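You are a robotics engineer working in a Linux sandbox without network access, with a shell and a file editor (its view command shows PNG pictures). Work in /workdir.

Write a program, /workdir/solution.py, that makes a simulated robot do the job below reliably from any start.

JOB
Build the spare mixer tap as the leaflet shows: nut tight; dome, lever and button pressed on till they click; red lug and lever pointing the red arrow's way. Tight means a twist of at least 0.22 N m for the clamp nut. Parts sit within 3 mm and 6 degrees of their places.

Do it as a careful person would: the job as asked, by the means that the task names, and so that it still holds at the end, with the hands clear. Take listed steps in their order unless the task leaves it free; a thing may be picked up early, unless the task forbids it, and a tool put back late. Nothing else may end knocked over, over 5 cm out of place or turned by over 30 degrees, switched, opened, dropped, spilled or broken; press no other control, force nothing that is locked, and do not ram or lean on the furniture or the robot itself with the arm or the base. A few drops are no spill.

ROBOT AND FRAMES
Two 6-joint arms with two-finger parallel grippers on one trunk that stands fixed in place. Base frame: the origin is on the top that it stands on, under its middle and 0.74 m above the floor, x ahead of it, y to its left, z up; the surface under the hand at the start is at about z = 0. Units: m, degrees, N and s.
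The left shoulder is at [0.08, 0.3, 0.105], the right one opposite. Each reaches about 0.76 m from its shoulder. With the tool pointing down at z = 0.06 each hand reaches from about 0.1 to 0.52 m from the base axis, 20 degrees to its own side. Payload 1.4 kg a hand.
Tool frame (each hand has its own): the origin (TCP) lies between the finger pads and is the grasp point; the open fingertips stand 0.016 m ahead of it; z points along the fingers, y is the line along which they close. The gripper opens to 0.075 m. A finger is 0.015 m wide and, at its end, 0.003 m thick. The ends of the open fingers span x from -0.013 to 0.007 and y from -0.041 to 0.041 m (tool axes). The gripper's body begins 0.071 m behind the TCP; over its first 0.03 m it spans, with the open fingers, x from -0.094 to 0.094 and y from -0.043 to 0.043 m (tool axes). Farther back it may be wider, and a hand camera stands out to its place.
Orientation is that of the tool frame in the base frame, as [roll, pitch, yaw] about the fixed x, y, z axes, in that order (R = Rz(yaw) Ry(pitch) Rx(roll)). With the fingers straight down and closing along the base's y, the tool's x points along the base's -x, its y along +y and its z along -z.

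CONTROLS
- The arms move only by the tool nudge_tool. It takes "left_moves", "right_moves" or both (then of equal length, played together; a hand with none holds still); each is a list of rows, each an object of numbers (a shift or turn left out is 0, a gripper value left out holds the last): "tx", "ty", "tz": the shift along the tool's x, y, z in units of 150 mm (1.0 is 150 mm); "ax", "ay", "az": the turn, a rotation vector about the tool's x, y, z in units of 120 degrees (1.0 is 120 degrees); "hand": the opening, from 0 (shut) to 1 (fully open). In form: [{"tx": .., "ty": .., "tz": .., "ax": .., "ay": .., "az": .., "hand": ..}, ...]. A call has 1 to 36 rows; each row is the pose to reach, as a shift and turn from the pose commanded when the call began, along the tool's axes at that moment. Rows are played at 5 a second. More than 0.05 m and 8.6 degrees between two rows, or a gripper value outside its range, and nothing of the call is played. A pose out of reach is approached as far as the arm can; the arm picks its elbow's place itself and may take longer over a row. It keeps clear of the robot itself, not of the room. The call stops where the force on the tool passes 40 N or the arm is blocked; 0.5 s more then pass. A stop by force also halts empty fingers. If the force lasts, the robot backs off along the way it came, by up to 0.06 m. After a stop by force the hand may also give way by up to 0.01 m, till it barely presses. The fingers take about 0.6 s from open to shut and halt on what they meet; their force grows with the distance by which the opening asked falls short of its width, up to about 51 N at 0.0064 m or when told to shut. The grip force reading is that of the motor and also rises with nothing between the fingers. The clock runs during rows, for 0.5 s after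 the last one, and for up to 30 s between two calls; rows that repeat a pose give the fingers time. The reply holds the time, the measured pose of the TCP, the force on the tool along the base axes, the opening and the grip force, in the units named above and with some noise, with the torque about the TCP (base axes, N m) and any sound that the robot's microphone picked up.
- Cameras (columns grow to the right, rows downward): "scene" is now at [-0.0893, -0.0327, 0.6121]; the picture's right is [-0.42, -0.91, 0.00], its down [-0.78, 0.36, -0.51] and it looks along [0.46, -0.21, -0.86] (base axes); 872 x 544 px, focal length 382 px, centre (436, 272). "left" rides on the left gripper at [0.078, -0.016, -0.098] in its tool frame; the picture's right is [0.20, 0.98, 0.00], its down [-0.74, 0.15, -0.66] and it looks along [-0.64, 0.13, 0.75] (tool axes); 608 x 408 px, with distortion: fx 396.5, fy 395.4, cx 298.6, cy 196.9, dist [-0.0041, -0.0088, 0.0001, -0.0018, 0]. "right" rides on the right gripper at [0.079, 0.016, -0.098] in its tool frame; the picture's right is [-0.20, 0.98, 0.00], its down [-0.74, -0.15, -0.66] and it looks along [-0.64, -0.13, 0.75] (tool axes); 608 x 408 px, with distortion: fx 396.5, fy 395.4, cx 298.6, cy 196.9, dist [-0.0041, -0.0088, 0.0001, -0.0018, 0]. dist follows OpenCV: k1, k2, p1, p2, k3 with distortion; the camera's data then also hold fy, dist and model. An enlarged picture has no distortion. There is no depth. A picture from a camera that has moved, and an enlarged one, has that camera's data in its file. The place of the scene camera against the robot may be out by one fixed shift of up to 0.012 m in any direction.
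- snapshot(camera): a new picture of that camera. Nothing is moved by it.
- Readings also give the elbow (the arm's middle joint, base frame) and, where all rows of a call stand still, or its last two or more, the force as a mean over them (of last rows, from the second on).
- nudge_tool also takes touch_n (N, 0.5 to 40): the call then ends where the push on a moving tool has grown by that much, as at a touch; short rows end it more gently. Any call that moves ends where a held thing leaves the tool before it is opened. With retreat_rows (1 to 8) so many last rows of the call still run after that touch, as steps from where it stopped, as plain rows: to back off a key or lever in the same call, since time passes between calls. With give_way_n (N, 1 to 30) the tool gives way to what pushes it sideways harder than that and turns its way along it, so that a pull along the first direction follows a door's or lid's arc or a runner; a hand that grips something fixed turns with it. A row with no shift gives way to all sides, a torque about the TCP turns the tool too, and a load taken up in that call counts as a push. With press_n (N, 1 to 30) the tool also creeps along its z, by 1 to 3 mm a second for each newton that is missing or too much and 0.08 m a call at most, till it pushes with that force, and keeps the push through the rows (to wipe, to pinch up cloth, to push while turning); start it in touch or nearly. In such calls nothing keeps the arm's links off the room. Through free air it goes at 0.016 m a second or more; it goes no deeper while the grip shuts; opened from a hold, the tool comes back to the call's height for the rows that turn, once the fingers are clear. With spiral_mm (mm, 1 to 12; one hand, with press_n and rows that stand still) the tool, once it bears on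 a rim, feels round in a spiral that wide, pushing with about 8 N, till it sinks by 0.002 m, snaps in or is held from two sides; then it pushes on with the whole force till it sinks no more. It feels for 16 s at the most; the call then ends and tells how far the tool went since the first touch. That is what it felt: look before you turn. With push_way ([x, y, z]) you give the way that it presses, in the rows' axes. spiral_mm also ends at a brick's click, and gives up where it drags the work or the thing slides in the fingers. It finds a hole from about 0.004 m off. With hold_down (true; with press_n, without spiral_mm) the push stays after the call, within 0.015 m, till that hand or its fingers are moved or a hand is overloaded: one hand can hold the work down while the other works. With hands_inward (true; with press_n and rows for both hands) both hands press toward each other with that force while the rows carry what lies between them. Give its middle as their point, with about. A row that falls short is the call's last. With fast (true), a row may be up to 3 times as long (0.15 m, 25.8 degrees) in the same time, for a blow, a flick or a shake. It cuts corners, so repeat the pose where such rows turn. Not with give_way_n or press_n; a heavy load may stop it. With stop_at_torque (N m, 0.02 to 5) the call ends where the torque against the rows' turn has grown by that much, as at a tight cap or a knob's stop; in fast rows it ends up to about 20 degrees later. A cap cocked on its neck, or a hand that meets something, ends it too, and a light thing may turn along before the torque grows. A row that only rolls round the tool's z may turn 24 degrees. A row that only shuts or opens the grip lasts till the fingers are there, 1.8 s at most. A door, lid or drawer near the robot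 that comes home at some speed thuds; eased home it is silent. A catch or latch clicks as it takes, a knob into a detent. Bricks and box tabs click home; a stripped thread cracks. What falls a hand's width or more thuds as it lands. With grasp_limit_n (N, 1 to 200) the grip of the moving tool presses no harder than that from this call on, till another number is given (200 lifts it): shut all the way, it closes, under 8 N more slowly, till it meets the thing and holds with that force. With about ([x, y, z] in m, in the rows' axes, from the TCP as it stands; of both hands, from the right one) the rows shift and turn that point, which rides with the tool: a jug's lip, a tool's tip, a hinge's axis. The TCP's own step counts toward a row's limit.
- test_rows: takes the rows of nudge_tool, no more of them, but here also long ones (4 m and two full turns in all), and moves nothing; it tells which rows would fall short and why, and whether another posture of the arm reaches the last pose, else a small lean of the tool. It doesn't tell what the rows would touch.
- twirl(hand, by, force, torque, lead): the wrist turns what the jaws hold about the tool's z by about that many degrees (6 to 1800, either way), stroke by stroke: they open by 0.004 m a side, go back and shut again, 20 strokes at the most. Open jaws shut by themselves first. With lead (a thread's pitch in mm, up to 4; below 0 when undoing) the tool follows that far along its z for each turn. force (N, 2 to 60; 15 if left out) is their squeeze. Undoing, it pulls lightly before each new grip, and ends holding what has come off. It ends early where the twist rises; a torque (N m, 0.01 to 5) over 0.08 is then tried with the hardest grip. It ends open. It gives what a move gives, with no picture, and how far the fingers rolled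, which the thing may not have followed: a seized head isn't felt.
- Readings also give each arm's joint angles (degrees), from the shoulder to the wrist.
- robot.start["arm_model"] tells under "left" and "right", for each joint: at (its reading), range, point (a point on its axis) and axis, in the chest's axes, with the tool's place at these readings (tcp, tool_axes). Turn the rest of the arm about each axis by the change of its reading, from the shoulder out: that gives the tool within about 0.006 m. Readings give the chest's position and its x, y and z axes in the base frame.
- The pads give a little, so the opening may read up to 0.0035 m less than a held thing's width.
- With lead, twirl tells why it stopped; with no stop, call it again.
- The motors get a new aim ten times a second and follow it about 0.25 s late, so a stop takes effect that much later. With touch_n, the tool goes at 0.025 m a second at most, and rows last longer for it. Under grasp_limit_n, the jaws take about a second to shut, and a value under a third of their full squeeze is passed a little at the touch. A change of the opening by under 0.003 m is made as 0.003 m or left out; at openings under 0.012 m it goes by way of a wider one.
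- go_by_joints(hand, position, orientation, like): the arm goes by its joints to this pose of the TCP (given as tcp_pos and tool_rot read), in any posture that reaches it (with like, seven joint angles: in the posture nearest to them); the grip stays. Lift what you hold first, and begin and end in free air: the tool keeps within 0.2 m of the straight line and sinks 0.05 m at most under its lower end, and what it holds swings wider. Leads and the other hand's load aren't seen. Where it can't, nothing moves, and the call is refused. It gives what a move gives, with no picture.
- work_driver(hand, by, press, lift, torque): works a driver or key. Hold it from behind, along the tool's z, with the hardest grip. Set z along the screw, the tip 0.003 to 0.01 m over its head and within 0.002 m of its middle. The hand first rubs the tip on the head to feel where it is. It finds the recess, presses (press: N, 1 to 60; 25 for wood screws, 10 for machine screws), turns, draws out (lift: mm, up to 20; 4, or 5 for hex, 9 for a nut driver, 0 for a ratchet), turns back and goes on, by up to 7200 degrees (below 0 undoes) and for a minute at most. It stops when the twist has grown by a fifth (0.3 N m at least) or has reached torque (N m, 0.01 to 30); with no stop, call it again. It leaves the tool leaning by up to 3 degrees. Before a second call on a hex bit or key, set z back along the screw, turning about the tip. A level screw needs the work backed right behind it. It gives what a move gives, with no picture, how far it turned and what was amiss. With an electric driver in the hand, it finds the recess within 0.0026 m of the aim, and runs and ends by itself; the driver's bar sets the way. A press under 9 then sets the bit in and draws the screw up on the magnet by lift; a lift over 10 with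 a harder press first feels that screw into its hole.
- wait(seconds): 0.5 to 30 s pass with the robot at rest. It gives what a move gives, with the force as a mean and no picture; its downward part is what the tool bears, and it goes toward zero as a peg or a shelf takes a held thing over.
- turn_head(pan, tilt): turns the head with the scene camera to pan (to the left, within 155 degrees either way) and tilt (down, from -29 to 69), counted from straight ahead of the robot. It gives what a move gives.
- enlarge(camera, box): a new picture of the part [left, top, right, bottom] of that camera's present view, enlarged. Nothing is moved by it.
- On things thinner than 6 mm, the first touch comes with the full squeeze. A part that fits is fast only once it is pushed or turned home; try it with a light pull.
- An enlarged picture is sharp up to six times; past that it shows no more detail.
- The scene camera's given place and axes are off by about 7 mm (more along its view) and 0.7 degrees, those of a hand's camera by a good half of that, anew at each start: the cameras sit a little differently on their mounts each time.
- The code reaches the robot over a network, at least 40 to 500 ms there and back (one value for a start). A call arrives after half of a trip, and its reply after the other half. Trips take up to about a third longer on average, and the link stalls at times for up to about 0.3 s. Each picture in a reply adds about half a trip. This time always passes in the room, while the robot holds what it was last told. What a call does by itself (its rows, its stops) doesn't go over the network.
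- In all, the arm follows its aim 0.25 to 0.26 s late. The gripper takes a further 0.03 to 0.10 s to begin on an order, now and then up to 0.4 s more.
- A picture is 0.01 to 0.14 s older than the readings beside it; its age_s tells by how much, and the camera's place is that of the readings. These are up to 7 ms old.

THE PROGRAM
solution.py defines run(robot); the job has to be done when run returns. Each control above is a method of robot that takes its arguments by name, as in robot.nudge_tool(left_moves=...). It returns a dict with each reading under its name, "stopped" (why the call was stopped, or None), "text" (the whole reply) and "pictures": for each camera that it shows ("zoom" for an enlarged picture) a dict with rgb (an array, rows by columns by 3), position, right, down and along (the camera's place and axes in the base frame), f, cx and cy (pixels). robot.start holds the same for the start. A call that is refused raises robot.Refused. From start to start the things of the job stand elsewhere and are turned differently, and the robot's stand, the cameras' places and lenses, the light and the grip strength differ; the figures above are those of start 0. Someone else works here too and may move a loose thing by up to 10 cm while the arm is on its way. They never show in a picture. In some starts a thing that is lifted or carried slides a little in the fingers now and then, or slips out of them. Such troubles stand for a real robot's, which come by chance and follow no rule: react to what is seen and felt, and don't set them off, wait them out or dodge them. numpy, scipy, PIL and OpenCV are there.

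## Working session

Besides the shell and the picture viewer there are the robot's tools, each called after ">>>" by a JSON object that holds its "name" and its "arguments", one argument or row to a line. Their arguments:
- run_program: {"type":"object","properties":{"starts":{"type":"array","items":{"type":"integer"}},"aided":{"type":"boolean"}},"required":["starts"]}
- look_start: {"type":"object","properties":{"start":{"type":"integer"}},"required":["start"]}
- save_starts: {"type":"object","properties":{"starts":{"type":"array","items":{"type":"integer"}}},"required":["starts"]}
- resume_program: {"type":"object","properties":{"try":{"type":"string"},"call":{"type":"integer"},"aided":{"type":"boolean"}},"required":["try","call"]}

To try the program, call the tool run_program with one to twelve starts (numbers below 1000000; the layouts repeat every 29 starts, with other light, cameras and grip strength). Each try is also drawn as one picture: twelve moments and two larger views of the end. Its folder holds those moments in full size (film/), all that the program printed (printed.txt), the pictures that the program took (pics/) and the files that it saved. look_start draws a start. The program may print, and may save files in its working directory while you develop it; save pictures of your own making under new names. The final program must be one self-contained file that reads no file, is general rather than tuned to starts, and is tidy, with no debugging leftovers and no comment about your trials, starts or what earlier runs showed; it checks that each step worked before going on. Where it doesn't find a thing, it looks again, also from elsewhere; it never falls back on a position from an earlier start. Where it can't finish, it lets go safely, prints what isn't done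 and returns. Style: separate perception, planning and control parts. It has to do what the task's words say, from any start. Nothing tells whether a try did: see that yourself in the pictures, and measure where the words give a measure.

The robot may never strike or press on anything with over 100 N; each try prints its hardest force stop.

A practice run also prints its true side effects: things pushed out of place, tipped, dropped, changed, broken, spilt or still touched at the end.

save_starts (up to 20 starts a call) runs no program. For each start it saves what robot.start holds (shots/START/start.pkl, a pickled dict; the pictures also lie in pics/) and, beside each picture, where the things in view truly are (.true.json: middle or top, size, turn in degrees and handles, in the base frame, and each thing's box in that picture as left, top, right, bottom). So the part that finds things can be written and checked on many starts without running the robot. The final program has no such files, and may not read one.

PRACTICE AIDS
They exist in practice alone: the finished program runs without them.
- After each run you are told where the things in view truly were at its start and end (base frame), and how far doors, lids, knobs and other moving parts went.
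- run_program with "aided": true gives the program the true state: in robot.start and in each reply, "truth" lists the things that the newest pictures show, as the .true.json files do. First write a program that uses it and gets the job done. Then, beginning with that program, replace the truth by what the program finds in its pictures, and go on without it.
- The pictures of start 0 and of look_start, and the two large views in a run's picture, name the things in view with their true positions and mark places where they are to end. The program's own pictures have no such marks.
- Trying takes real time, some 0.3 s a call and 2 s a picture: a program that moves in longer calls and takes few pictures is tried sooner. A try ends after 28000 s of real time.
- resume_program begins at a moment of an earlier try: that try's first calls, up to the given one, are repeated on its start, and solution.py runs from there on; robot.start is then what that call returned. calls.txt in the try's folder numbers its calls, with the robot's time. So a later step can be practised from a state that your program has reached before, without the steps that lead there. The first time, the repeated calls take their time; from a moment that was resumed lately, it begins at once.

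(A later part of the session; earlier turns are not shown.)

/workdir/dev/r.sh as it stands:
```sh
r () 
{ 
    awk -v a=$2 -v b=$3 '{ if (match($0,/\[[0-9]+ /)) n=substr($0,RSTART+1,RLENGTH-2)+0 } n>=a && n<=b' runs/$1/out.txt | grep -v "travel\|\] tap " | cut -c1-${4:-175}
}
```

```bash
cd /workdir; . dev/r.sh; r 038_start122 330 470 200; ls runs/038_start122 | grep -v fit_; ls runs/038_start122 | grep ident
```

```text
   [333 581s] draw_tight True miss [-0.2   0.47 -0.02 -0.66 -0.    3.13] F [ 0.7 -1.8 -0.1] M [-0.05  0.09  0.36] op 42.3 53.3
   [335 584s] fingers miss [-0.74  1.56 -0.97 -0.06 -0.09  0.89] F [ 0.6 -0.1  0.6] M [0.   0.   0.02] op 59.5 0.0
[338 589s] ontap clamp nut 0.69 211 [ -0.27   0.27 118.06  -0.28  -0.44   0.  ]
== [339 589s] dome [ 102.44 -512.02    0.03] right 0.1  None
[341 594s] front dome 0.03 12 [ 105.43 -519.2     1.07] 0 0 [ 2.99 -7.17  1.04  0.03 -0.05  0.  ]
Trying again, as the dome is not where it was.
[345 600s] front board 0.99 311 [ 328.79 -160.01   -0.11] -2 0 [-0.05 -0.04 -0.11  0.08 -0.06  0.04]
   forget dome [ 102.44 -512.02    0.03]
[346 600s] ontap dome 0.32 101 [  0.01  -0.29 114.45  -0.33   0.11   2.04]
[348 600s] front dome 0.08 29 [ 73.43 237.61   0.28] 0 0 [ 4.43  1.61  0.28 -0.08 -0.03  0.  ]
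[348 600s] IDENT dome 0.16 56 [ 69.99 251.5   24.93] t94
[349 600s] front dome 0.14 51 [  59.11 -225.57   -3.81] -0 0 [-3.89  0.43 -3.81 -0.13  0.05 -0.  ]
[349 600s] IDENT dome 0.36 118 [  54.27 -220.61   25.22] t95
[350 600s] front dome 0.14 51 [-20.62   3.86   4.52] 0 0 [ 3.38 -7.14  4.52 -0.45  0.04  0.  ]
[350 600s] IDENT dome 0.56 192 [-15.62 -20.94  24.02] t92
[351 600s] front dome 0.15 55 [ 128.73 -338.91    0.94] 0 0 [ 2.73 -4.91  0.94  0.42 -0.12  0.  ]
[351 600s] IDENT dome 0.68 232 [ 112.9  -326.25   30.64] t105
[352 600s] front dome 0.03 10 [ 107.93 -518.45    2.47] -0 0 [ 5.49 -6.43  2.43 -0.05 -0.01 -0.  ]
[352 600s] IDENT dome 0.07 24 [  79.44 -475.5    23.81] t92
[354 600s] front dome 0.10 38 [ 57.58 223.43   0.54] -0 0 [ 3.58  5.43  0.54 -0.06 -0.12 -0.  ]
[354 600s] IDENT dome 0.50 164 [ 53.64 217.66  27.42] t100
[355 600s] front dome 0.12 44 [ 85.42 221.26   7.67] -0 0 [ 4.42  3.26  7.67 -0.04  0.01 -0.  ]
[355 600s] IDENT dome 0.27 86 [ 70.2  219.01  25.72] t96
[356 600s] front dome 0.16 57 [ 137.09 -345.55    1.78] 0 0 [ 2.09 -5.55  1.78  0.11  0.06  0.  ]
[356 600s] IDENT dome 0.68 233 [ 113.67 -327.44   30.68] t105
[359 620s] board 0.68 251 [ 5.51 -1.84  2.55  0.1  -0.04  0.1 ]
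[362 623s] board 0.70 285 [-6.02  1.02 -1.21  0.13 -0.06 -0.06]
[363 623s] front dome 0.19 29 [  72.67 -223.94    0.76] -0 0 [-2.33 -3.94  0.76 -0.08 -0.07 -0.  ]
[363 623s] IDENT dome 0.79 214 [  94.52 -216.75   30.47] t107
== survey [365 627s] lack [] 246 26
== spout yaw 0.0
[366 627s] ontap spout 0.81 175 [-0.04 -0.09 63.9   0.08  1.21  6.1 ]
== [367 627s] dome [  94.52 -216.75   30.47] left inf  None
Trying again, as the dome cannot be taken where it lies.
[369 627s] front board 0.99 310 [ 328.81 -159.94   -0.09] -2 0 [-0.03  0.04 -0.09  0.09 -0.07  0.04]
   forget dome [  94.52 -216.75   30.47]
[370 627s] ontap dome 0.34 106 [  0.1   -0.13 114.5   -0.41  -0.02  -2.36]
[372 627s] front dome 0.12 43 [  59.16 -225.65   -4.46] -0 0 [-3.84 -2.65 -4.46 -0.12 -0.07 -0.  ]
[372 627s] IDENT dome 0.39 127 [  54.12 -219.95   25.93] t96
[373 627s] front dome 0.12 42 [ 72.98 224.15  -0.79] 0 0 [ 3.98 -2.85 -0.79  0.01  0.02  0.  ]
[373 627s] IDENT dome 0.24 81 [ 70.11 199.63  23.58] t91
[374 627s] front dome 0.11 42 [-20.66   3.87   3.43] 0 0 [ 3.34 -7.13  3.43 -0.1  -0.04  0.  ]
[374 627s] IDENT dome 0.56 192 [-16.39 -21.04  23.89] t92
[375 627s] front dome 0.07 26 [ 66.18 250.92  -1.43] 0 0 [-5.82 -0.08 -1.43  0.09 -0.05  0.  ]
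[375 627s] IDENT dome 0.16 55 [ 70.37 227.    24.33] t93
[376 627s] front dome 0.61 205 [  95.61 -219.56   27.09] -4 106 [ 1.08 -2.81 -3.38 -0.04  0.61  0.  ]
[376 627s] IDENT dome 0.61 205 [  94.8  -218.47   30.09] t106
[378 627s] front dome 0.10 38 [ 58.9  226.45  -4.64] 0 0 [ 4.9   8.45 -4.64  0.02 -0.02  0.  ]
[378 627s] IDENT dome 0.51 165 [ 53.6  217.77  27.29] t100
[379 627s] front dome 0.11 39 [ 72.59 223.77   0.49] -0 0 [-5.41  5.77  0.49  0.07  0.05 -0.  ]
[379 627s] IDENT dome 0.23 77 [ 70.43 219.72  24.59] t94
[384 654s] front dome 0.24 37 [  72.28 -224.63    1.78] -0 0 [-2.72  1.37  1.78  0.02 -0.07 -0.  ]
[384 654s] IDENT dome 0.76 209 [  94.32 -217.16   30.27] t107
== survey [386 657s] lack [] 247 27
== spout yaw 0.0
[387 657s] ontap spout 0.82 179 [-0.18 -0.07 64.15  0.04  1.24  6.06]
== [388 657s] dome [  94.32 -217.16   30.27] left inf  None
Trying again, as the dome cannot be taken where it lies.
[390 657s] front board 1.00 311 [ 328.85 -159.9    -0.07] -2 0 [ 0.02  0.07 -0.07  0.09 -0.06  0.04]
   forget dome [  94.32 -217.16   30.27]
[391 657s] ontap dome 0.32 100 [  0.    -0.31 114.38  -0.41   0.15  -2.02]
[393 657s] front dome 0.14 50 [  56.92 -223.93    1.61] 0 0 [-6.08  2.07  1.61 -0.02 -0.04  0.  ]
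[393 657s] IDENT dome 0.38 123 [  54.22 -220.35   25.42] t95
[394 657s] front dome 0.12 45 [ 74.82 227.21  -6.8 ] -0 0 [ 5.82  0.21 -6.8  -0.09 -0.01 -0.  ]
[394 657s] IDENT dome 0.19 65 [ 70.34 200.14  24.1 ] t93
[395 657s] front dome 0.14 54 [-20.72   3.82   3.39] -0 0 [ 3.28 -7.18  3.39 -0.31 -0.13 -0.  ]
[395 657s] IDENT dome 0.55 189 [-16.22 -21.07  23.62] t92
[396 657s] front dome 0.08 29 [ 66.5  251.09  -2.13] -0 0 [-5.5   0.09 -2.13 -0.13 -0.07 -0.  ]
[396 657s] IDENT dome 0.16 55 [ 70.52 227.22  24.13] t93
[397 657s] front dome 0.61 208 [  94.43 -218.25   31.39] -4 106 [ 0.1  -1.09  1.12 -0.11  0.67  0.  ]
[397 657s] IDENT dome 0.61 208 [  94.83 -218.8    29.89] t106
[399 657s] front dome 0.13 46 [ 57.31 224.42  -1.7 ] 0 0 [ 3.31  6.42 -1.7   0.32  0.06  0.  ]
[399 657s] IDENT dome 0.52 167 [ 53.57 217.68  27.37] t100
[400 657s] front dome 0.13 46 [ 130.55 -340.31   -2.  ] 0 0 [-1.45 -3.31 -2.   -0.4   0.15  0.  ]
[400 657s] IDENT dome 0.69 237 [ 113.35 -326.95   30.8 ] t105
[405 682s] front dome 0.11 41 [ 56.66 223.91   4.51] 0 0 [ 2.66  5.91  4.51 -0.2  -0.21  0.  ]
[405 682s] IDENT dome 0.52 170 [ 53.59 219.34  27.77] t101
[406 682s] front dome 0.24 36 [  72.93 -225.45   -0.45] -0 0 [-2.07  0.55 -0.45  0.01  0.01 -0.  ]
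[406 682s] IDENT dome 0.76 210 [  94.65 -216.75   29.97] t107
== survey [408 687s] lack [] 246 26
== spout yaw 0.0
[409 687s] ontap spout 0.82 179 [-0.17 -0.05 64.15  0.05  1.27  6.07]
== [410 687s] dome [  94.65 -216.75   29.97] left inf  None
Trying again, as the dome cannot be taken where it lies.
[412 687s] front board 1.00 311 [ 328.85 -159.93   -0.1 ] -2 0 [ 0.02  0.04 -0.1   0.09 -0.06  0.05]
   forget dome [  94.65 -216.75   29.97]
[413 687s] ontap dome 0.34 109 [  0.05  -0.19 114.52  -0.42  -0.03   3.32]
[415 687s] front dome 0.13 49 [  58.16 -223.98    1.13] 0 0 [-4.84  2.02  1.13 -0.17 -0.16  0.  ]
[415 687s] IDENT dome 0.34 115 [  54.37 -220.9    24.44] t94
[416 687s] front dome 0.08 31 [ 73.27 225.64  -1.69] 0 0 [ 1.27 -4.36 -1.69  0.05 -0.02  0.  ]
[416 687s] IDENT dome 0.61 207 [ 94.31 217.58  30.53] t106
[417 687s] front dome 0.14 53 [-20.42   3.6    3.87] 0 1 [ 3.58 -7.4   3.87 -0.59  0.07  0.  ]
[417 687s] IDENT dome 0.40 124 [-7.14 37.54 24.6 ] t94
[418 687s] front dome 0.09 33 [ 63.63 252.63  -0.47] -0 0 [-2.37 -1.37 -0.47  0.05  0.03 -0.  ]
[418 687s] IDENT dome 0.19 66 [ 53.81 250.16  23.3 ] t90
[419 687s] front dome 0.62 211 [  94.72 -218.61   30.34] 1 106 [ 0.07 -1.85  0.37 -0.1   0.62  0.  ]
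[419 687s] IDENT dome 0.62 211 [  94.86 -218.79   29.84] t106
[421 687s] front dome 0.11 41 [ 57.03 223.35   0.96] 0 0 [ 3.03  5.35  0.96  0.04 -0.08  0.  ]
[421 687s] IDENT dome 0.50 160 [ 53.57 217.7   27.33] t100
[422 687s] front dome 0.12 44 [ 73.23 224.43  -1.42] 0 0 [-4.77  6.43 -1.42  0.08 -0.06  0.  ]
[422 687s] IDENT dome 0.60 207 [ 94.65 217.74  29.68] t106
[427 714s] front dome 0.20 31 [  73.49 -226.22   -2.3 ] -0 0 [-1.51 -0.22 -2.3  -0.03 -0.07 -0.  ]
[427 714s] IDENT dome 0.75 208 [  94.08 -216.79   31.08] t107
[428 714s] front dome 0.13 47 [ 57.02 224.56   1.55] -0 0 [ 3.02  6.56  1.55 -0.1  -0.22 -0.  ]
[428 714s] IDENT dome 0.55 181 [ 53.58 218.47  28.41] t104
[429 714s] front dome 0.09 25 [  91.93 -224.52    2.33] 0 0 [-4.07 -4.52  2.33 -0.   -0.    0.  ]
[429 714s] IDENT dome 0.75 170 [  69.74 -190.9    22.57] t68
[430 714s] front dome 0.33 27 [ 138.94 -356.34    1.53] 0 0 [-2.06 -4.34  1.53  0.    0.15  0.  ]
[430 714s] IDENT dome 0.37 71 [ 132.02 -352.08   24.12] t92
== survey [432 723s] lack ['dome'] 246 26
[435 729s] front dome 0.15 48 [ -19.5  -423.5     0.34] -0 0 [-1.5   3.5   0.34 -0.01 -0.03 -0.  ]
[435 729s] IDENT dome 0.18 62 [  14.13 -409.85   24.52] t93
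[436 729s] front dome 0.07 27 [ 147.95 -473.91    1.64] 0 0 [ 3.95 -4.91  1.64  0.01  0.02  0.  ]
[436 729s] IDENT dome 0.12 41 [ 121.74 -487.08   24.54] t93
[437 729s] front dome 0.07 19 [ 174.46 -590.97    1.73] -0 0 [-2.54 -1.97  1.73  0.25 -0.34 -0.  ]
[437 729s] IDENT dome 0.10 28 [ 171.72 -579.87   24.06] t93
[438 729s] front dome 0.04 13 [ 149.17 -445.74    4.82] -0 0 [-3.83  2.26  4.82  0.03  0.01 -0.  ]
[438 729s] IDENT dome 0.12 44 [ 134.61 -465.83   24.01] t93
[441 738s] front dome 0.78 285 [  35.91 -472.84    1.37] 0 2 [ 2.91 -0.84  1.37 -1.42 -1.06  0.  ]
[441 738s] IDENT dome 0.78 285 [  35.07 -472.04   -0.14] t0
== survey [443 746s] lack [] 199 28
== [444 746s] dome [  35.07 -472.04   -0.14] right 0.2  None
[446 752s] front dome 0.65 235 [  34.78 -473.03    1.69] 0 0 [-0.29 -0.99  1.83 -0.01 -0.08  0.  ]
   [447 754s] settled miss [0.05 0.33 0.47 0.19 0.11 0.1 ] F [ 0.6 -1.   0.1] M [ 0.    0.02 -0.03] op 66.1 0.1
   [449 756s] settled miss [-0.41  0.26 -0.64  0.25  0.19  0.07] F [ 0.1 -0.2  0.9] M [ 0.03  0.02 -0.01] op 66.1 0.1
   [450 758s] fingers miss [ 0.41  0.15 -1.17  0.34 -0.01  0.01] F [ 0.4 -0.3 -0.9] M [ 0.01  0.   -0.02] op 50.0 53.8
[454 768s]   tapfit 0.70 172 [ 0.15  0.03  0.34 -0.1   0.14 -0.06]
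[454 768s] held 0.69 249 [ 0.24  0.46 -1.24  0.26 -0.46 -0.51]
   [457 772s] settled miss [ 0.96  0.14 -1.57  0.02 -0.11 -0.04] F [ 0.1  1.  -0.9] M [0.   0.01 0.  ] op 50.0 54.0
[457 772s] witness [-41.16  13.05  -9.59  56.65 -29.06  36.61]
[460 776s]   tapfit 0.73 188 [ 0.16  0.09  0.63 -0.04  0.22 -0.1 ]
[460 776s] held 0.70 250 [ 0.16  0.12 -0.2  -0.38  0.29 -0.1 ]
[460 776s]   tapfit 0.76 208 [-0.11  0.93  0.61  0.    0.28 -0.02]
[460 776s] TRI dome [0.72 0.86] 431 [-0.05  0.02  0.04  0.06 -0.11 -1.02] depth 1.45
   [462 780s] settled miss [ 0.2  -0.26 -1.02  0.07  0.02 -0.2 ] F [-0.8 -0.6 -2.2] M [-0.01 -0.02 -0.03] op 50.0 54.3
[464 780s]   tapfit 0.72 192 [ 0.32  0.15  0.74 -0.04  0.23 -0.1 ]
[464 780s] held 0.70 249 [ 0.04  0.03 -0.06 -0.37  0.11 -0.25]
[464 780s]   tapfit 0.77 210 [ 0.03  0.88  0.63 -0.    0.32  0.01]
[464 780s] TRI dome [0.68 0.86] 415 [-0.02  0.04  0.    0.13 -0.07 -1.17] depth 1.47
   [466 784s] settled miss [-0.26 -0.5   0.09 -0.02  0.06 -0.17] F [-0.9 -1.  -0.9] M [0.03 0.01 0.03] op 50.0 54.2
[468 784s]   tapfit 0.69 203 [ 0.23  0.34  0.58 -0.06  0.27 -0.14]
[468 784s] held 0.64 232 [ 0.03  0.04 -0.04 -0.34  0.1  -0.1 ]
[468 784s]   tapfit 0.72 199 [ 0.13  0.98  0.56  0.01  0.26 -0.01]
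[468 784s] TRI dome [0.65 0.88] 407 [-0.03 -0.04  0.03  0.43 -0.04  0.28] depth 1.57
   [469 786s] lower to 161.2 lag -0.4 miss [-0.55 -0.65 -0.45  0.06  0.24 -0.19] F [ 0.2  0.2 -0.5] M [-0.01  0.02 -0.02] op 50.0 54.2
   [470 787s] settled miss [-0.06 -0.44 -0.3   0.06  0.02 -0.11] F [ 0.2 -0.1  0.4] M [-0.04 -0.01 -0.03] op 50.0 54.2
calls.txt
film
film.png
log.pkl
out.txt
pics
printed.txt
solution.py
state_058_gasket.pkl
state_088_deck_plate.pkl
state_118_bearing_ring.pkl
state_151_spout.pkl
state_199_bearing_ring.pkl
state_237_cartridge.pkl
state_265_clamp_nut.pkl
state_287_tighten.pkl
state_338_dome.pkl
state_485_lever.pkl
state_539_button.pkl
fit_348_ident.jpg
fit_349_ident.jpg
fit_350_ident.jpg
fit_351_ident.jpg
fit_352_ident.jpg
fit_354_ident.jpg
fit_355_ident.jpg
fit_356_ident.jpg
fit_363_ident.jpg
fit_372_ident.jpg
fit_373_ident.jpg
fit_374_ident.jpg
fit_375_ident.jpg
fit_376_ident.jpg
fit_378_ident.jpg
fit_379_ident.jpg
fit_384_ident.jpg
fit_393_ident.jpg
fit_394_ident.jpg
fit_395_ident.jpg
fit_396_ident.jpg
fit_397_ident.jpg
fit_399_ident.jpg
fit_400_ident.jpg
fit_405_ident.jpg
fit_406_ident.jpg
fit_415_ident.jpg
fit_416_ident.jpg
fit_417_ident.jpg
fit_418_ident.jpg
fit_419_ident.jpg
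fit_421_ident.jpg
fit_422_ident.jpg
fit_427_ident.jpg
fit_428_ident.jpg
fit_429_ident.jpg
fit_430_ident.jpg
fit_435_ident.jpg
fit_436_ident.jpg
fit_437_ident.jpg
fit_438_ident.jpg
fit_441_ident.jpg
```

```bash
cd /workdir/runs/038_start122; python -c "
import cv2, numpy as np
ims=[cv2.resize(cv2.imread('fit_%s_ident.jpg'%n),(436,272)) for n in ('351','363','350','354','429','441')]
cv2.imwrite('/tmp/m.jpg', np.vstack([np.hstack(ims[:3]),np.hstack(ims[3:])]))"; ls pics | sed -n 1,400p | grep -E "^3(4[4-9]|5[0-9]|6[0-4])" | tr '\n' ' '
```

```text
(no output)
```

View /tmp/m.jpg

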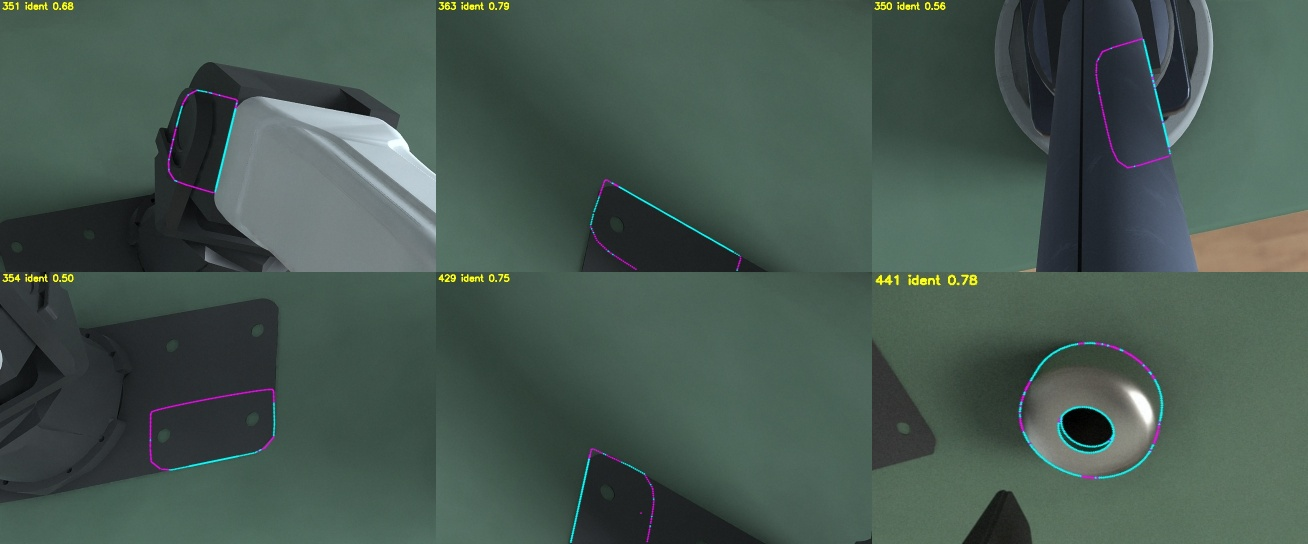

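```bash
cd /workdir; cat src/e_finding.py
```

```text
# ======================================================================================
# PERCEPTION: finding things on the mat by their colours
# ======================================================================================

# Warmth (log red over blue) and greenness of each paint against the mat under the same light, and their spreads.
PAINTS = {"mat": (0, 0, 0.16, 0.055), "grey": (0.08, -0.16, 0.15, 0.055), "wood": (0.62, -0.1, 0.2, 0.07),
          "brass": (1.0, 0.1, 0.28, 0.09), "red": (1.15, -0.6, 0.4, 0.22), "blue": (-0.65, -0.16, 0.25, 0.1)}
CELL, TABLE_CORNER, TABLE_CELLS = 0.003, np.array([-0.3, -1.0]), (420, 668)
CORNERS = np.vstack([np.eye(3), -np.eye(3)])
FIXTURES = (BOARD, LEAFLET, STAND, REST)


def lattice(xs, ys, z):
    return np.array([(x, y, z) for x in xs for y in ys], float)


def circle(radius, z, count=10):
    a = np.arange(count) * 2 * math.pi / count
    return np.c_[radius * np.cos(a), radius * np.sin(a), np.full(count, z)]


def rim(x0, x1, half_width, z):
    """Points along the four sides of a rectangle."""
    along, across = np.linspace(x0, x1, 6)[1:-1], np.linspace(-half_width, half_width, 6)[1:-1]
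    return np.vstack([lattice(along, (-half_width, half_width), z), lattice((x0, x1), across, z)])


class Pattern:
    """How a thing is told from the mat. Each form is an attitude in which it may lie, with the paints at groups of
    points (millimetres) on it and round it; period is the yaw in degrees over which they differ. Its edges, or a
    red mark, then have to tell between as many yaws as it has fronts; least is the share of them that must show.
    After a fall it may also lie with one of its ups on top: directions in its frame as (tilt, heading) in degrees."""

    def __init__(self, shape, forms, period=1, fronts=1, mark=None, count=1, least=0.5, ups=()):
        self.shape, self.forms, self.count, self.least = shape, forms, count, least
        self.lies = [turn_z(yaw * DEG) @ turn_y(-tilt * DEG) @ turn_z(-heading * DEG) for tilt, heading in ((0, 0), *ups)
                     for yaw in range(0, 360 if tilt % 180 else period, 30 if shape.radius < 0.04 else 15)]
        self.round, pitch = period == fronts == 1, 7.5 if shape.radius > 0.1 else 15
        self.yaws = np.arange(0, period, pitch) * DEG
        self.turns = np.array([0, -0.4, 0.4] if period > 1 else [0]) * pitch * DEG
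        self.fronts = [pose(shape.middle) @ turn_z(k * 2 * math.pi / fronts) @ pose(-shape.middle) for k in range(fronts)]
        self.mark = None if mark is None else np.array(mark, float) * MM

    def nearest(self, T, expected):
        """The pose T, for a round thing turned about its axis to suit another pose."""
        return T @ turn_z(yaw_of(inv(T) @ expected)) if self.round else T


def form(on, around, attitude=np.eye(4)):
    return attitude, *([(paint, np.array(points, float) * MM) for paint, points in groups] for groups in (on, around))


def plate_forms(paint, top):
    return [form([(paint, lattice((-17, 17), (-108, -75, -42, 42, 75, 108), top))],
                 [("not grey", lattice((-40, 40), (-90, -30, 30, 90), top)),
                  ("not grey", lattice((-10, 10), (-138, 138), top))], shift(z=height * MM)) for height in (14, 0)]


def spout_form(height, roll, pitch):
    attitude = shift(z=height * MM) @ turn_x(roll * DEG) @ turn_y(pitch * DEG)
    path, level = np.array(SPOUT_PATH), attitude[:2, :3]
    x, z = (np.interp(np.arange(0.8, 8, 0.6) ** 1.6 / 8 ** 0.6, np.arange(len(path)), c) for c in path.T[:2])
    along = np.c_[x, 0 * x, z]
    ahead = unit(level @ (along[5] - along[0])) @ level
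    aside = np.cross(attitude[2, :3], ahead)
    hub = [(0, 0, 21) + 46 * (ahead * math.cos(a) + aside * math.sin(a)) for a in np.arange(90, 271, 45) * DEG]
    return form([("grey", along), ("grey", np.vstack([circle(22, z, 6) for z in (10, 34)]))],
                [("not grey", np.vstack([along[:8] + 30 * aside, along[:8] - 30 * aside])),
                 ("not grey", np.vstack([hub, along[-3] + 42 * ahead]))], attitude)


BOARD_PATTERN = Pattern(BOARD, [form([("light", lattice((-66, -35, 35, 66), (-135, -70, 70, 135), DECK)),
                                      ("brass", [(0, 0, z) for z in (50, 62, 80, 90)])],
                                     [("not grey", rim(-94, 94, 164, DECK))])], 180, fronts=2, mark=[(60, 0, DECK + 0.3)])
PATTERNS = [
    Pattern(LEAFLET, [form([("grey", lattice((-88 + 0.58 * z,), (-195, -100, 0, 100, 195), z + 8)) for z in (3, 45)],
                           [("mat", lattice((-110,), (-190, -100, 0, 100, 190), 0)),
                            *(("mat", lattice((-90, -70, -50), (side * 228,), 12)) for side in (-1, 1))])], 360),
    Pattern(STAND, [form([("wood", lattice((-26, 30, 80, 130, 184), (-26, 0, 26), 14))],
                         [("not wood", rim(-48, 206, 50, 14))])], 180, fronts=2),
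    Pattern(REST, [form([("wood", points) for points in shown], [("not wood", lattice((-100, -12, 12, 100), (-88, 88), 12))])
                   for shown in ((lattice((-80, -10, 0, 10, 80), (-62, 62), 12), lattice((0,), (-40, -20, 0, 20, 40), 5)),
                                 (lattice((-80, -60, -40, 40, 60, 80), (-62, 62), 12),))], 180, least=0.27),
    Pattern(PLATE, plate_forms("light", 11), 180),
    Pattern(GASKET, plate_forms("dark", 4), 180),
    Pattern(SPOUT, [spout_form(*lie) for lie in ((14, 0, 0), (18, 0, 17), (12.3, 0, 30), (20, 45, 30), (20, -45, 30),
                                                 (25, 92, 30), (25, -92, 30))], 360, ups=((90, 92), (90, -92), (152, 0))),
    Pattern(NUT, [form([("brass", circle(16, 16))], [("not brass", circle(34, 10))])], ups=((90, 0), (180, 0))),
    Pattern(CARTRIDGE, [form([("blue", np.vstack([circle(7, 9, 5), circle(11, 22, 5)]))], [("not blue", circle(30, 12))])],
            fronts=12, mark=[(15.8, 0, 21.1), (16.9, 0, 16)], ups=((90, 0), (90, 125), (90, -125))),
    Pattern(BUTTON, [form([("red", circle(4, 8, 5))], [("mat", circle(20, 5))])], ups=((90, 0), (180, 0))),
    Pattern(LEVER, [form([("grey", circle(11, 20, 8)), ("grey", [(x, 0, 12 + 0.3 * x) for x in (28, 38, 48, 58)])],
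                         [("not grey", circle(32, 12)[2:9]), ("not grey", lattice((42, 58), (-20, 20), 26))])], 360,
            ups=((90, 101), (90, -101), (115, 95), (115, -95), (156, 78), (156, -78), (175, 0))),
    Pattern(DOME, [form([("grey", np.vstack([circle(17, 24), circle(20, 12)]))], [("not grey", circle(40, 13))])],
            ups=((93, 0), (180, 0))),
    Pattern(RING, [form([("light", circle(21.5, 6, 14))], [("mat", circle(6, 4, 4)), ("mat", circle(34, 4, 14))])], count=2)]
PATTERN_OF = {pattern.shape: pattern for pattern in PATTERNS}


def likeness(form_, T, sample):
    """How well the paints suit a form at pose T, from 0 to 1; sample gives a paint's likelihood at a point."""
    return math.prod((sum(sample(paint, p) for p in apply(T, points)) / len(points) + 0.03) ** (0.5 / len(groups))
                     for groups in form_[1:] for paint, points in groups)


def tints(rgb, blur):
    """Brightness, warmth and greenness of a picture's colours, as logarithms."""
    r, g, b = np.moveaxis(np.log(cv2.GaussianBlur(rgb.astype(np.float32), (0, 0), blur) + 8), -1, 0)
    return np.stack([(r + g + b) / 3, r - b, g - (r + b) / 2], -1)


def redness(view, mesh, T, points):
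    """Whether one of some points of a thing shows red (1) or none does (-1); 0 where the thing itself hides them."""
    uv = view.project(apply(T, points))
    shown = uv[view.inside(uv) & ~mesh.hides(apply(inv(T), view.T[:3, 3]), points)]
    return max((1 if tints(cv2.getRectSubPix(view.rgb, (5, 5), tuple(map(float, pixel))), 0.3)[..., 2].mean() < -0.2
                else -1 for pixel in shown), default=0)


class Chart:
    """A view sorted into paints, and which of its pixels are taken up by what is known already."""

    def __init__(self, view):
        self.view, self.least = view, 0.62
        tint = tints(view.rgb, 0.6)
        green = cv2.erode(((tint[..., 2] > 0.1) & (np.abs(tint[..., 1] - 0.08) < 0.42)).astype(np.float32), None)
        small = cv2.resize(np.dstack([tint * green[..., None], green]), None, fx=0.25, fy=0.25,
                           interpolation=cv2.INTER_AREA)
        mat = cv2.resize(sum(weight * cv2.GaussianBlur(small, (0, 0), blur) for blur, weight in
                             ((2, 1), (6, 0.1), (20, 0.01), (60, 0.001))), (view.width, view.height))
        mat = mat[..., :3] / (mat[..., 3:] + 1e-12)
        bright, warm, greenness = np.moveaxis(tint - mat, -1, 0)
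        vivid = 0.18 / np.clip(mat[..., 2], 0.12, 0.24)
        odds = {name: np.exp(-0.5 * (((warm * vivid - w) / dw) ** 2 + ((greenness * vivid - g) / dg) ** 2))
                for name, (w, g, dw, dg) in PAINTS.items()}
        total = sum(odds.values()) + 0.004
        self.paints = {name: value / total for name, value in odds.items()}
        self.paints["light"] = self.paints["grey"] * np.clip(0.5 + 3 * (bright - 0.05), 0, 1)
        self.paints["dark"] = self.paints["grey"] - self.paints["light"]
        self.ground = view.on_plane(np.dstack(np.mgrid[:view.height, :view.width][::-1]), 0)[..., :2]
        self.hidden = np.linalg.norm(self.ground, axis=2) > 2.5

    def cover(self, outlines, nearest=0.015):
        """Mask of the convex hulls of sets of points, as far as they lie ahead of the camera."""
        mask = np.zeros(self.hidden.shape, np.uint8)
        for points in outlines:
            points = apply(inv(self.view.T), points)
            ahead, behind = points[points[:, 2] > nearest], points[points[:, 2] <= nearest, None]
            cuts = ahead + (behind - ahead) * (ahead[:, 2:] - nearest) / (ahead[:, 2:] - behind[..., 2:])
            if len(ahead):
                corners = np.round(self.view.pixels(np.vstack([ahead, *cuts]))).astype(np.int32)
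                cv2.fillConvexPoly(mask, cv2.convexHull(corners), 1)
        return mask

    def hide(self, mesh, T):
        faces = apply(T, mesh.vertices)[mesh.faces[mesh.facing(apply(inv(T), self.view.T[:3, 3]))]]
        self.hidden |= cv2.dilate(self.cover(faces), None) > 0

    def hide_robot(self, solids):
        """Hides the large patches within the rough outline of the robot, but not small things beside it."""
        eye = self.view.T[:3, 3]
        rough = self.cover(skin_of(solid) for solid in solids if norm(solid[0][:3, 3] - eye) > 0.15)
        patches = cv2.connectedComponents(rough & (self.paints["mat"] < 0.5), connectivity=4)[1]
        pixel_areas = (((self.ground - eye[:2]) ** 2).sum(2) + eye[2] ** 2) / self.view.focal[0] ** 2
        self.hidden |= (patches > 0) & (np.bincount(patches.ravel(), pixel_areas.ravel())[patches] > 0.067 ** 2)

    def keep_changes(self, before):
        """Takes for mat all that looks as it did in an earlier view from the same place."""
        change = tints(self.view.rgb, 0.8) - tints(before.rgb, 0.8)
        changed = np.clip((np.linalg.norm(change - np.median(change, axis=(0, 1)), axis=2) - 0.05) / 0.06, 0, 1)
        self.paints = {name: changed * paint + (name == "mat") * (1 - changed) for name, paint in self.paints.items()}
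        self.least = 0.48

    def hide_beyond(self, borders):
        self.hidden |= (self.ground @ borders[:, :2].T + borders[:, 2] > -0.01).any(2)

    def shows(self, points, paint=None):
        """Which of the points are in plain view, and have that paint if one is given."""
        points = apply(inv(self.view.T), points)
        uv = self.view.pixels(points)
        seen = self.view.inside(uv) & (points[:, 2] > 0.02)
        pixels = tuple(np.round(uv[seen]).astype(int).T[::-1])
        seen[seen] = ~self.hidden[pixels] & (paint is None or self.paints[paint][pixels] > 0.5)
        return seen

    @staticmethod
    def unknown(paint):
        """What counts for a paint where it cannot be seen."""
        return 0.55 if paint.startswith(("not", "mat")) else 0.3

    def image(self, paint):
        """How likely a paint is at each pixel."""
        name = paint.removeprefix("not ")
        return np.where(self.hidden, self.unknown(paint), self.paints[name] if name == paint else 1 - self.paints[name])

    def layer(self, paint, height):
        """The same for each cell of the table, at that height."""
        back, (fx, fy), (cx, cy) = inv(self.view.T), self.view.focal, self.view.centre
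        plane = np.c_[back[:3, 0] * CELL, back[:3, 1] * CELL, apply(back, np.r_[TABLE_CORNER, height])]
        return cv2.warpPerspective(self.image(paint).astype(np.float32),
                                   np.array([[fx, 0, cx], [0, fy, cy], [0, 0, 1]]) @ plane, TABLE_CELLS,
                                   flags=cv2.INTER_LINEAR | cv2.WARP_INVERSE_MAP, borderValue=self.unknown(paint))

    def match(self, pattern, T):
        """How well the paints suit the thing at this pose."""
        image = functools.cache(self.image)

        def sample(paint, point):
            uv = self.view.project(point)
            return image(paint)[round(uv[1]), round(uv[0])] if self.view.inside(uv) else self.unknown(paint)

        return max(likeness(form_, T, sample) for form_ in pattern.forms)

    def mat_points(self):
        """Points on the borders of the mat as far as it shows."""
        green = cv2.morphologyEx((self.layer("mat", 0) > 0.7).astype(np.uint8), cv2.MORPH_OPEN, np.ones((7, 7)))
        patches = [c[:, 0] for c in cv2.findContours(green, cv2.RETR_EXTERNAL, cv2.CHAIN_APPROX_SIMPLE)[0]
                   if cv2.contourArea(c) * CELL ** 2 > 0.004]
        return np.vstack([np.zeros((0, 2)), *patches]) * CELL + TABLE_CORNER

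    def search(self, pattern):
        """Yields, the likeliest place first, the poses in which the thing may lie there."""
        (width, height), pad, scores, yaws = TABLE_CELLS, 110, [], []

        @functools.cache
        def layer(paint, level):
            return np.pad(self.layer(paint, level * 0.004), pad)

        def sample(paint, point):
            x, y = pad + np.round(point[:2] / CELL).astype(int)
            return layer(paint, round(point[2] / 0.004))[y:y + height, x:x + width]

        def centred(T):
            return shift(*-apply(T, pattern.shape.middle)[:2]) @ T

        for form_ in pattern.forms:
            maps = np.array([likeness(form_, centred(turn_z(yaw) @ form_[0]), sample) for yaw in pattern.yaws])
            scores.append(maps.max(0))
            yaws.append(maps.argmax(0))
        scores = np.array(scores)
        while scores.max() > self.least:
            _, row, column = np.unravel_index(scores.argmax(), scores.shape)
            near = np.hypot(*np.ogrid[-row:height - row, -column:width - column]) * CELL < 0.012 + pattern.shape.radius / 3
            poses = []
            for score, yaw, form_ in zip(scores * near, yaws, pattern.forms):
                row, column = np.unravel_index(score.argmax(), score.shape)
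                if score.max() > scores.max() - 0.12:
                    poses.append(shift(*TABLE_CORNER + (column * CELL, row * CELL))
                                 @ centred(turn_z(pattern.yaws[yaw[row, column]]) @ form_[0]))
            yield poses, scores.max()
            scores[:, near] = 0


def best_front(view, pattern, poses, spread, blockers, reach):
    """Fits a thing from each of these poses, turned to each of its fronts; gives the best pose and its fit."""
    found, mesh = [], pattern.shape.mesh
    for T in poses:
        for front in pattern.fronts:
            T_fit, fit = locate(view, mesh, T @ front, spread, blockers, reach, pattern.turns)
            red = 0 if pattern.mark is None else redness(view, mesh, T_fit, pattern.mark)
            found.append((fit.count * fit.support * 1.3 ** red, T_fit, fit))
    return max(found, key=lambda entry: entry[0])[1:]


def shake(view, shape, T, fit, blockers, reach):
    """Tries a poor fit again from other attitudes, as a fallen part may lie askew; gives the best pose and its fit."""
    chance, middle = np.random.default_rng(0), pose(shape.middle)
    mesh, found = shape.mesh.at(inv(middle)), (T, fit)
    for _ in range(20):
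        if not 0.2 < found[1].support < 0.68:
            break
        start = moved(found[0] @ middle, np.r_[0, 0, 0, chance.normal(0, 7 * DEG, 3)])
        other, trial = locate(view, mesh, start, [0.015] * 3 + [0.2] * 3, blockers, reach)
        if trial.merit() > 1.05 * found[1].merit():
            found = other @ inv(middle), trial
    return found if found[1].support > max(0.55, fit.support + 0.1) else (T, fit)


def grounded(shape, T, eye, supports):
    """The pose near T, along the line of sight, at which a thing rests on the mat or on one of these solids."""
    middle = apply(T, shape.middle)
    if tilt_of(T) < 2.5 * DEG:
        T = pose(middle) @ turn_z(yaw_of(T)) @ pose(-shape.middle)
    drops = np.arange(-0.05, 0.03, 0.0005)
    shifts = np.outer(drops, (middle - eye) / (eye - middle)[2])
    supports = [(where, half - (0.003, 0.003, 0), max(0, rounding - 0.003)) for where, half, rounding in supports]
    points = apply(T, np.vstack([skin_of(solid, 0.005) for solid in shape.solids])) + shifts[:, None]
    gaps = np.minimum(points[..., 2], distance(supports, points)).min(1)
    return pose(shifts[np.argmin((drops / 0.007) ** 2 + np.minimum(gaps / 0.0005, 4.5) ** 2)]) @ T


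def best_lie(view, pattern, poses, blockers, reach):
    """Fits a part that has tumbled to near one of these poses; gives the best pose and its fit."""
    shape, balance = pattern.shape, pose(pattern.shape.balance)
    mesh, spread = shape.mesh.at(inv(balance)), [reach, reach, 0.008, 0.05, 0.05, 0.2]
    places = {round(T[2, 3] / 0.016): pose(apply(T, shape.balance)) for T in reversed(poses)}.values()
    T, fit = max((locate(view, mesh, place @ lie, spread, blockers, reach) for place in places for lie in pattern.lies),
                 key=lambda found: found[1].merit() * (1.04 if tilt_of(found[0]) < 20 * DEG else 1))
    if pattern.mark is None:
        return T @ inv(balance), fit
    return best_front(view, pattern, [T @ inv(balance)], [0.002] * 3 + [0.1] * 3, blockers, 0.003)


def identify(view, pattern, poses, blockers, supports, fallen):
    """The best of these poses for a thing after fitting it to the edges of a close view, and the fit. A part that may
    have fallen is tried in all the ways in which it can lie."""
    shape = pattern.shape
    reach, tilt = min(0.02, 0.006 + shape.radius / 12), 0.12 if shape is SPOUT else 0.015
    spread = [reach, reach, 0.008, tilt, tilt, 1e-4 if pattern.round else 0.01 / shape.radius]
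    T, fit = best_front(view, pattern, poses, spread, blockers, reach)
    if shape in FIXTURES:
        ray = apply(T, shape.middle) - view.T[:3, 3]
        return pose(T[:3, 3] - ray * T[2, 3] / ray[2]) @ turn_z(yaw_of(T)), fit
    if fallen:
        other, trial = best_lie(view, pattern, poses, blockers, 0.009 + shape.radius / 4)
        if trial.merit() > 1.04 * fit.merit():
            T, fit = other, trial
    if fallen or shape is SPOUT:
        T, fit = shake(view, shape, T, fit, blockers, reach)
    return grounded(shape, T, view.T[:3, 3], supports), fit


def mat_borders(points):
    """The rectangle round points of the mat, as four (outward x, outward y, minus distance from the origin)."""
    corners = cv2.boxPoints(cv2.minAreaRect(points.astype(np.float32))).astype(float)
    outward = unit((corners + np.roll(corners, 1, axis=0)) / 2 - corners.mean(0))
    return np.c_[outward, -(outward * corners).sum(1)]
```

```bash
cd /workdir; awk '{ if (match($0,/\[[0-9]+ /)) n=substr($0,RSTART+1,RLENGTH-2)+0 } n>=172 && n<=215' runs/038_start113/out.txt | cut -c1-330; echo; awk '{ if (match($0,/\[[0-9]+ /)) n=substr($0,RSTART+1,RLENGTH-2)+0 } n>=227 && n<=245' runs/038_start116/out.txt | cut -c1-330
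```

```text
[172 278s] front spout 0.95 93 [ 473.74 -401.53   11.01] 102 25 [ 1.5  -0.76  1.    0.94 -0.18  0.03]
   [173 280s] settled miss [-0.7  -0.2  -0.72 -0.04 -0.06 -0.  ] F [ 0.3 -0.6  0.5] M [-0.04  0.    0.  ] op 41.9 0.1
   [174 281s] settled miss [ 0.02  0.05  0.05 -0.11 -0.18  0.08] F [ 0.2 -0.3  0.3] M [-0.01  0.02 -0.01] op 41.9 0.1
   [175 283s] fingers miss [ 0.03  0.23 -1.49 -0.07  0.04  0.02] F [ 0.3 -0.4  1.3] M [0.1  0.04 0.01] op 25.9 50.1
   [177 290s] travel miss [-0.18  1.76 -2.89 -0.1   0.3   0.  ] F [ 1.2  1.  -2.5] M [-0.02 -0.04 -0.02] op 25.9 49.8
[178 290s]   tapfit 0.85 344 [-0.38 -0.05  0.33 -0.02  0.05  0.04]
[178 290s] held 0.81 247 [-1.03  2.79 -3.12  0.8   1.75 -0.14]
[178 290s]   tapfit 0.85 352 [-0.4  -0.04  0.36 -0.03  0.04  0.03]
[178 290s] tap 1 [-0.4  -0.04  0.36 -0.03  0.04  0.03] True
   [181 295s] settled miss [-0.03 -0.57  0.53  0.15 -0.01  0.01] F [ 1.4  0.6 -3. ] M [ 0.03 -0.01  0.  ] op 25.9 49.9
[181 295s] witness [-91.3  -23.54   6.18  83.55  26.38 -56.56]
  [182 299.6] None left hand out of reach, approached as far as the arm can: row 10 (row 10: the arm would meet the other arm; short by 0.015 m and 3.0 degrees)
Trying again, as the left arm was stopped: out of reach.
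  [185 302.8] None right hand out of reach, approached as far as the arm can: row 1 (row 1: the arm would meet the other arm; short by 0.006 m and 1.0 degrees)
While clearing up, the right arm was stopped: out of reach.
  [187 304.7] None right hand out of reach, approached as far as the arm can: row 1 (row 1: the arm would meet the other arm; short by 0.007 m and 1.0 degrees)
While clearing up, the right arm was stopped: out of reach.
  [189 306.5] None right hand out of reach, approached as far as the arm can: row 1 (row 1: the arm would meet the other arm; short by 0.008 m and 2.0 degrees)
While clearing up, the right arm was stopped: out of reach.
  [191 308.4] None right hand out of reach, approached as far as the arm can: row 1 (row 1: the arm would meet the other arm; short by 0.007 m and 1.0 degrees)
While clearing up, the right arm was stopped: out of reach.
[193 308s] front board 0.94 390 [279.75  73.41  -0.17] -177 0 [ 0.1   0.05 -0.17  0.03 -0.05  0.02]
== survey [194 308s] lack [] 573 32
   [195 313s] travel miss [-2.64  1.03 -1.25 -0.25  0.65  0.1 ] F [ 0.1 -0.8  0.1] M [ 0.02 -0.01  0.07] op 74.9 0.1
   [196 315s] travel miss [-3.14  2.06 20.46  4.05 -0.66  0.83] F [-1.   0.8 -3.2] M [ 0.01  0.   -0.03] op 25.9 49.5
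[197 315s]   tapfit 0.85 361 [-0.59 -0.19  0.63 -0.02 -0.01 -0.02]
[197 315s] held 0.85 256 [-1.07  1.63  0.33 -0.15 -0.34 -0.19]
[197 315s]   tapfit 0.85 361 [-0.57 -0.19  0.59 -0.01 -0.01 -0.03]
[197 315s] tap 1 [-0.57 -0.19  0.59 -0.01 -0.01 -0.03] True
   [200 319s] settled miss [ 1.04  0.37  0.81  0.12 -0.29 -0.16] F [ 0.7  1.  -2.2] M [ 0.04 -0.02  0.  ] op 25.9 50.0
[200 319s] witness [-102.25  -45.15   28.37   73.76   32.44  -57.03]
   [202 328s] travel miss [ 0.18  0.63  0.88  0.02 -0.15 -0.08] F [-0.5 -0.4  0. ] M [ 0.01 -0.03 -0.01] op 74.9 0.1
[204 328s]   tapfit 0.84 343 [-0.26  0.01  0.12 -0.01  0.05  0.03]
[204 328s] held 0.81 246 [-0.52  0.66 -1.23 -0.09  0.03 -0.05]
[204 328s]   tapfit 0.86 212 [-0.42  0.88 -1.5   0.28  0.19  0.05]
[204 328s] TRI spout [0.81 0.67] 340 [ 0.11 -0.4   0.34  0.16  0.25  0.25] depth 6.34
[204 328s] tap 2 [-3.97 -0.93  5.17 -0.01  0.05  0.03] True
   [207 333s] settled miss [-0.55  1.53  0.7   0.18 -0.01  0.1 ] F [ 2.9  3.4 -1. ] M [ 0.02  0.01 -0.03] op 25.9 49.8
[209 333s]   tapfit 0.86 337 [-0.2   0.03  0.02 -0.01  0.06  0.04]
[209 333s] held 0.82 252 [ 0.82  0.46 -0.57 -0.42 -0.42 -0.35]
[209 333s]   tapfit 0.87 214 [-0.44  1.24 -1.46  0.3   0.16  0.07]
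[209 333s] TRI spout [0.81 0.73] 349 [ 0.54 -1.27  0.99  0.57  0.52  0.45] depth 6.41
[209 333s] tap 2 [-3.93 -0.93  5.14 -0.01  0.06  0.04] True
   [212 337s] settled miss [ 0.18  0.66 -1.66 -0.02  0.17  0.06] F [ 0.3 -0.7 -3.3] M [ 0.   -0.02  0.  ] op 25.9 50.3
[214 337s]   tapfit 0.82 327 [-0.39 -0.06  0.33 -0.03  0.04  0.03]
[214 337s] held 0.84 249 [-1.26  1.38 -0.63 -0.35 -0.5  -0.41]
[214 337s]   tapfit 0.84 203 [-0.57  0.97 -1.38  0.31  0.17  0.05]
[214 337s] TRI spout [0.84 0.67] 344 [ 0.14 -0.45  0.4   0.23  0.3   0.25] depth 6.16
[214 337s] tap 2 [-3.97 -0.98  5.26 -0.03  0.04  0.03] True

   [227 386s] travel miss [ 2.28  1.39  1.07 -0.08  0.04  0.09] F [0.  0.5 0.5] M [-0.02  0.04  0.03] op 42.2 0.0
[228 386s] ontap spout 0.87 217 [  0.02  -0.34  65.5    0.12   2.01 -31.01]
== [229 386s] bearing ring [ 134.52 -379.75   -0.11] right 2.5  None
   [230 392s] travel miss [ 1.54 -0.94 -0.43  0.14 -0.11  0.16] F [ 0.2 -0.1  0.9] M [-0.01 -0.01 -0.01] op 64.3 0.1
[231 392s] front bearing ring 0.87 360 [ 132.26 -380.02    4.53] -0 0 [-2.26 -0.27  4.64 -0.14  0.09  0.  ]
  [232 393.6] None right hand out of reach, approached as far as the arm can: row 3 (row 3: the arm would meet the robot's body; short by 0.006 m and 0.0 degrees)
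Trying again, as the right arm was stopped: out of reach.
   [234 396s] fingers miss [-0.88 -0.1  -0.63  0.26  0.65 -0.12] F [ 0.2  0.6 -0.8] M [ 0.    0.   -0.02] op 74.9 0.2
  [235 396.3] stopped in row 1 (right hand): the arm was blocked (arm near the robot's body); the commanded pose is now the measured one stops so far: 1 | stopped in row 1 (right hand): the arm was blocked (arm near the robot's body); the commanded pose is now the measured one
While clearing up, the right arm was stopped: stopped in row 1 (right hand): the arm was blocked (arm near the robot's body); the commanded pose is now the measured one.
  [236 397.2] None stops so far: 1
  [237 398.1] None stops so far: 1
   [237 398s] fingers miss [-0.  0. -0. -0. -0.  0.] F [0.1 0.8 0.2] M [-0.01  0.03 -0.02] op 74.9 0.0
  [238 400.0] None stops so far: 1
  [239 404.7] None stops so far: 1
   [239 405s] travel miss [-0.89  0.85  1.77 -0.04 -0.2  -0.1 ] F [-0.8  0.4 -0.4] M [-0.01  0.02  0.  ] op 74.9 0.0
[241 405s] front board 0.92 387 [ 318.02 -182.97   -0.1 ] -177 0 [-0.02 -0.01 -0.1   0.   -0.01 -0.01]
== survey [242 405s] lack [] 301 21
== spout yaw -29.999999999999996
[243 405s] ontap spout 0.83 207 [  0.01  -0.34  65.54   0.11   2.04 -31.01]
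== [244 405s] bearing ring [ 132.26 -380.02    4.53] right 3.8  None
  [245 415.5] None stops so far: 1
   [245 416s] travel miss [ 0.37  0.72 -0.76  0.16  0.16  0.02] F [ 0.9 -0.3  0.3] M [ 0.   -0.01 -0.01] op 63.0 0.1
```

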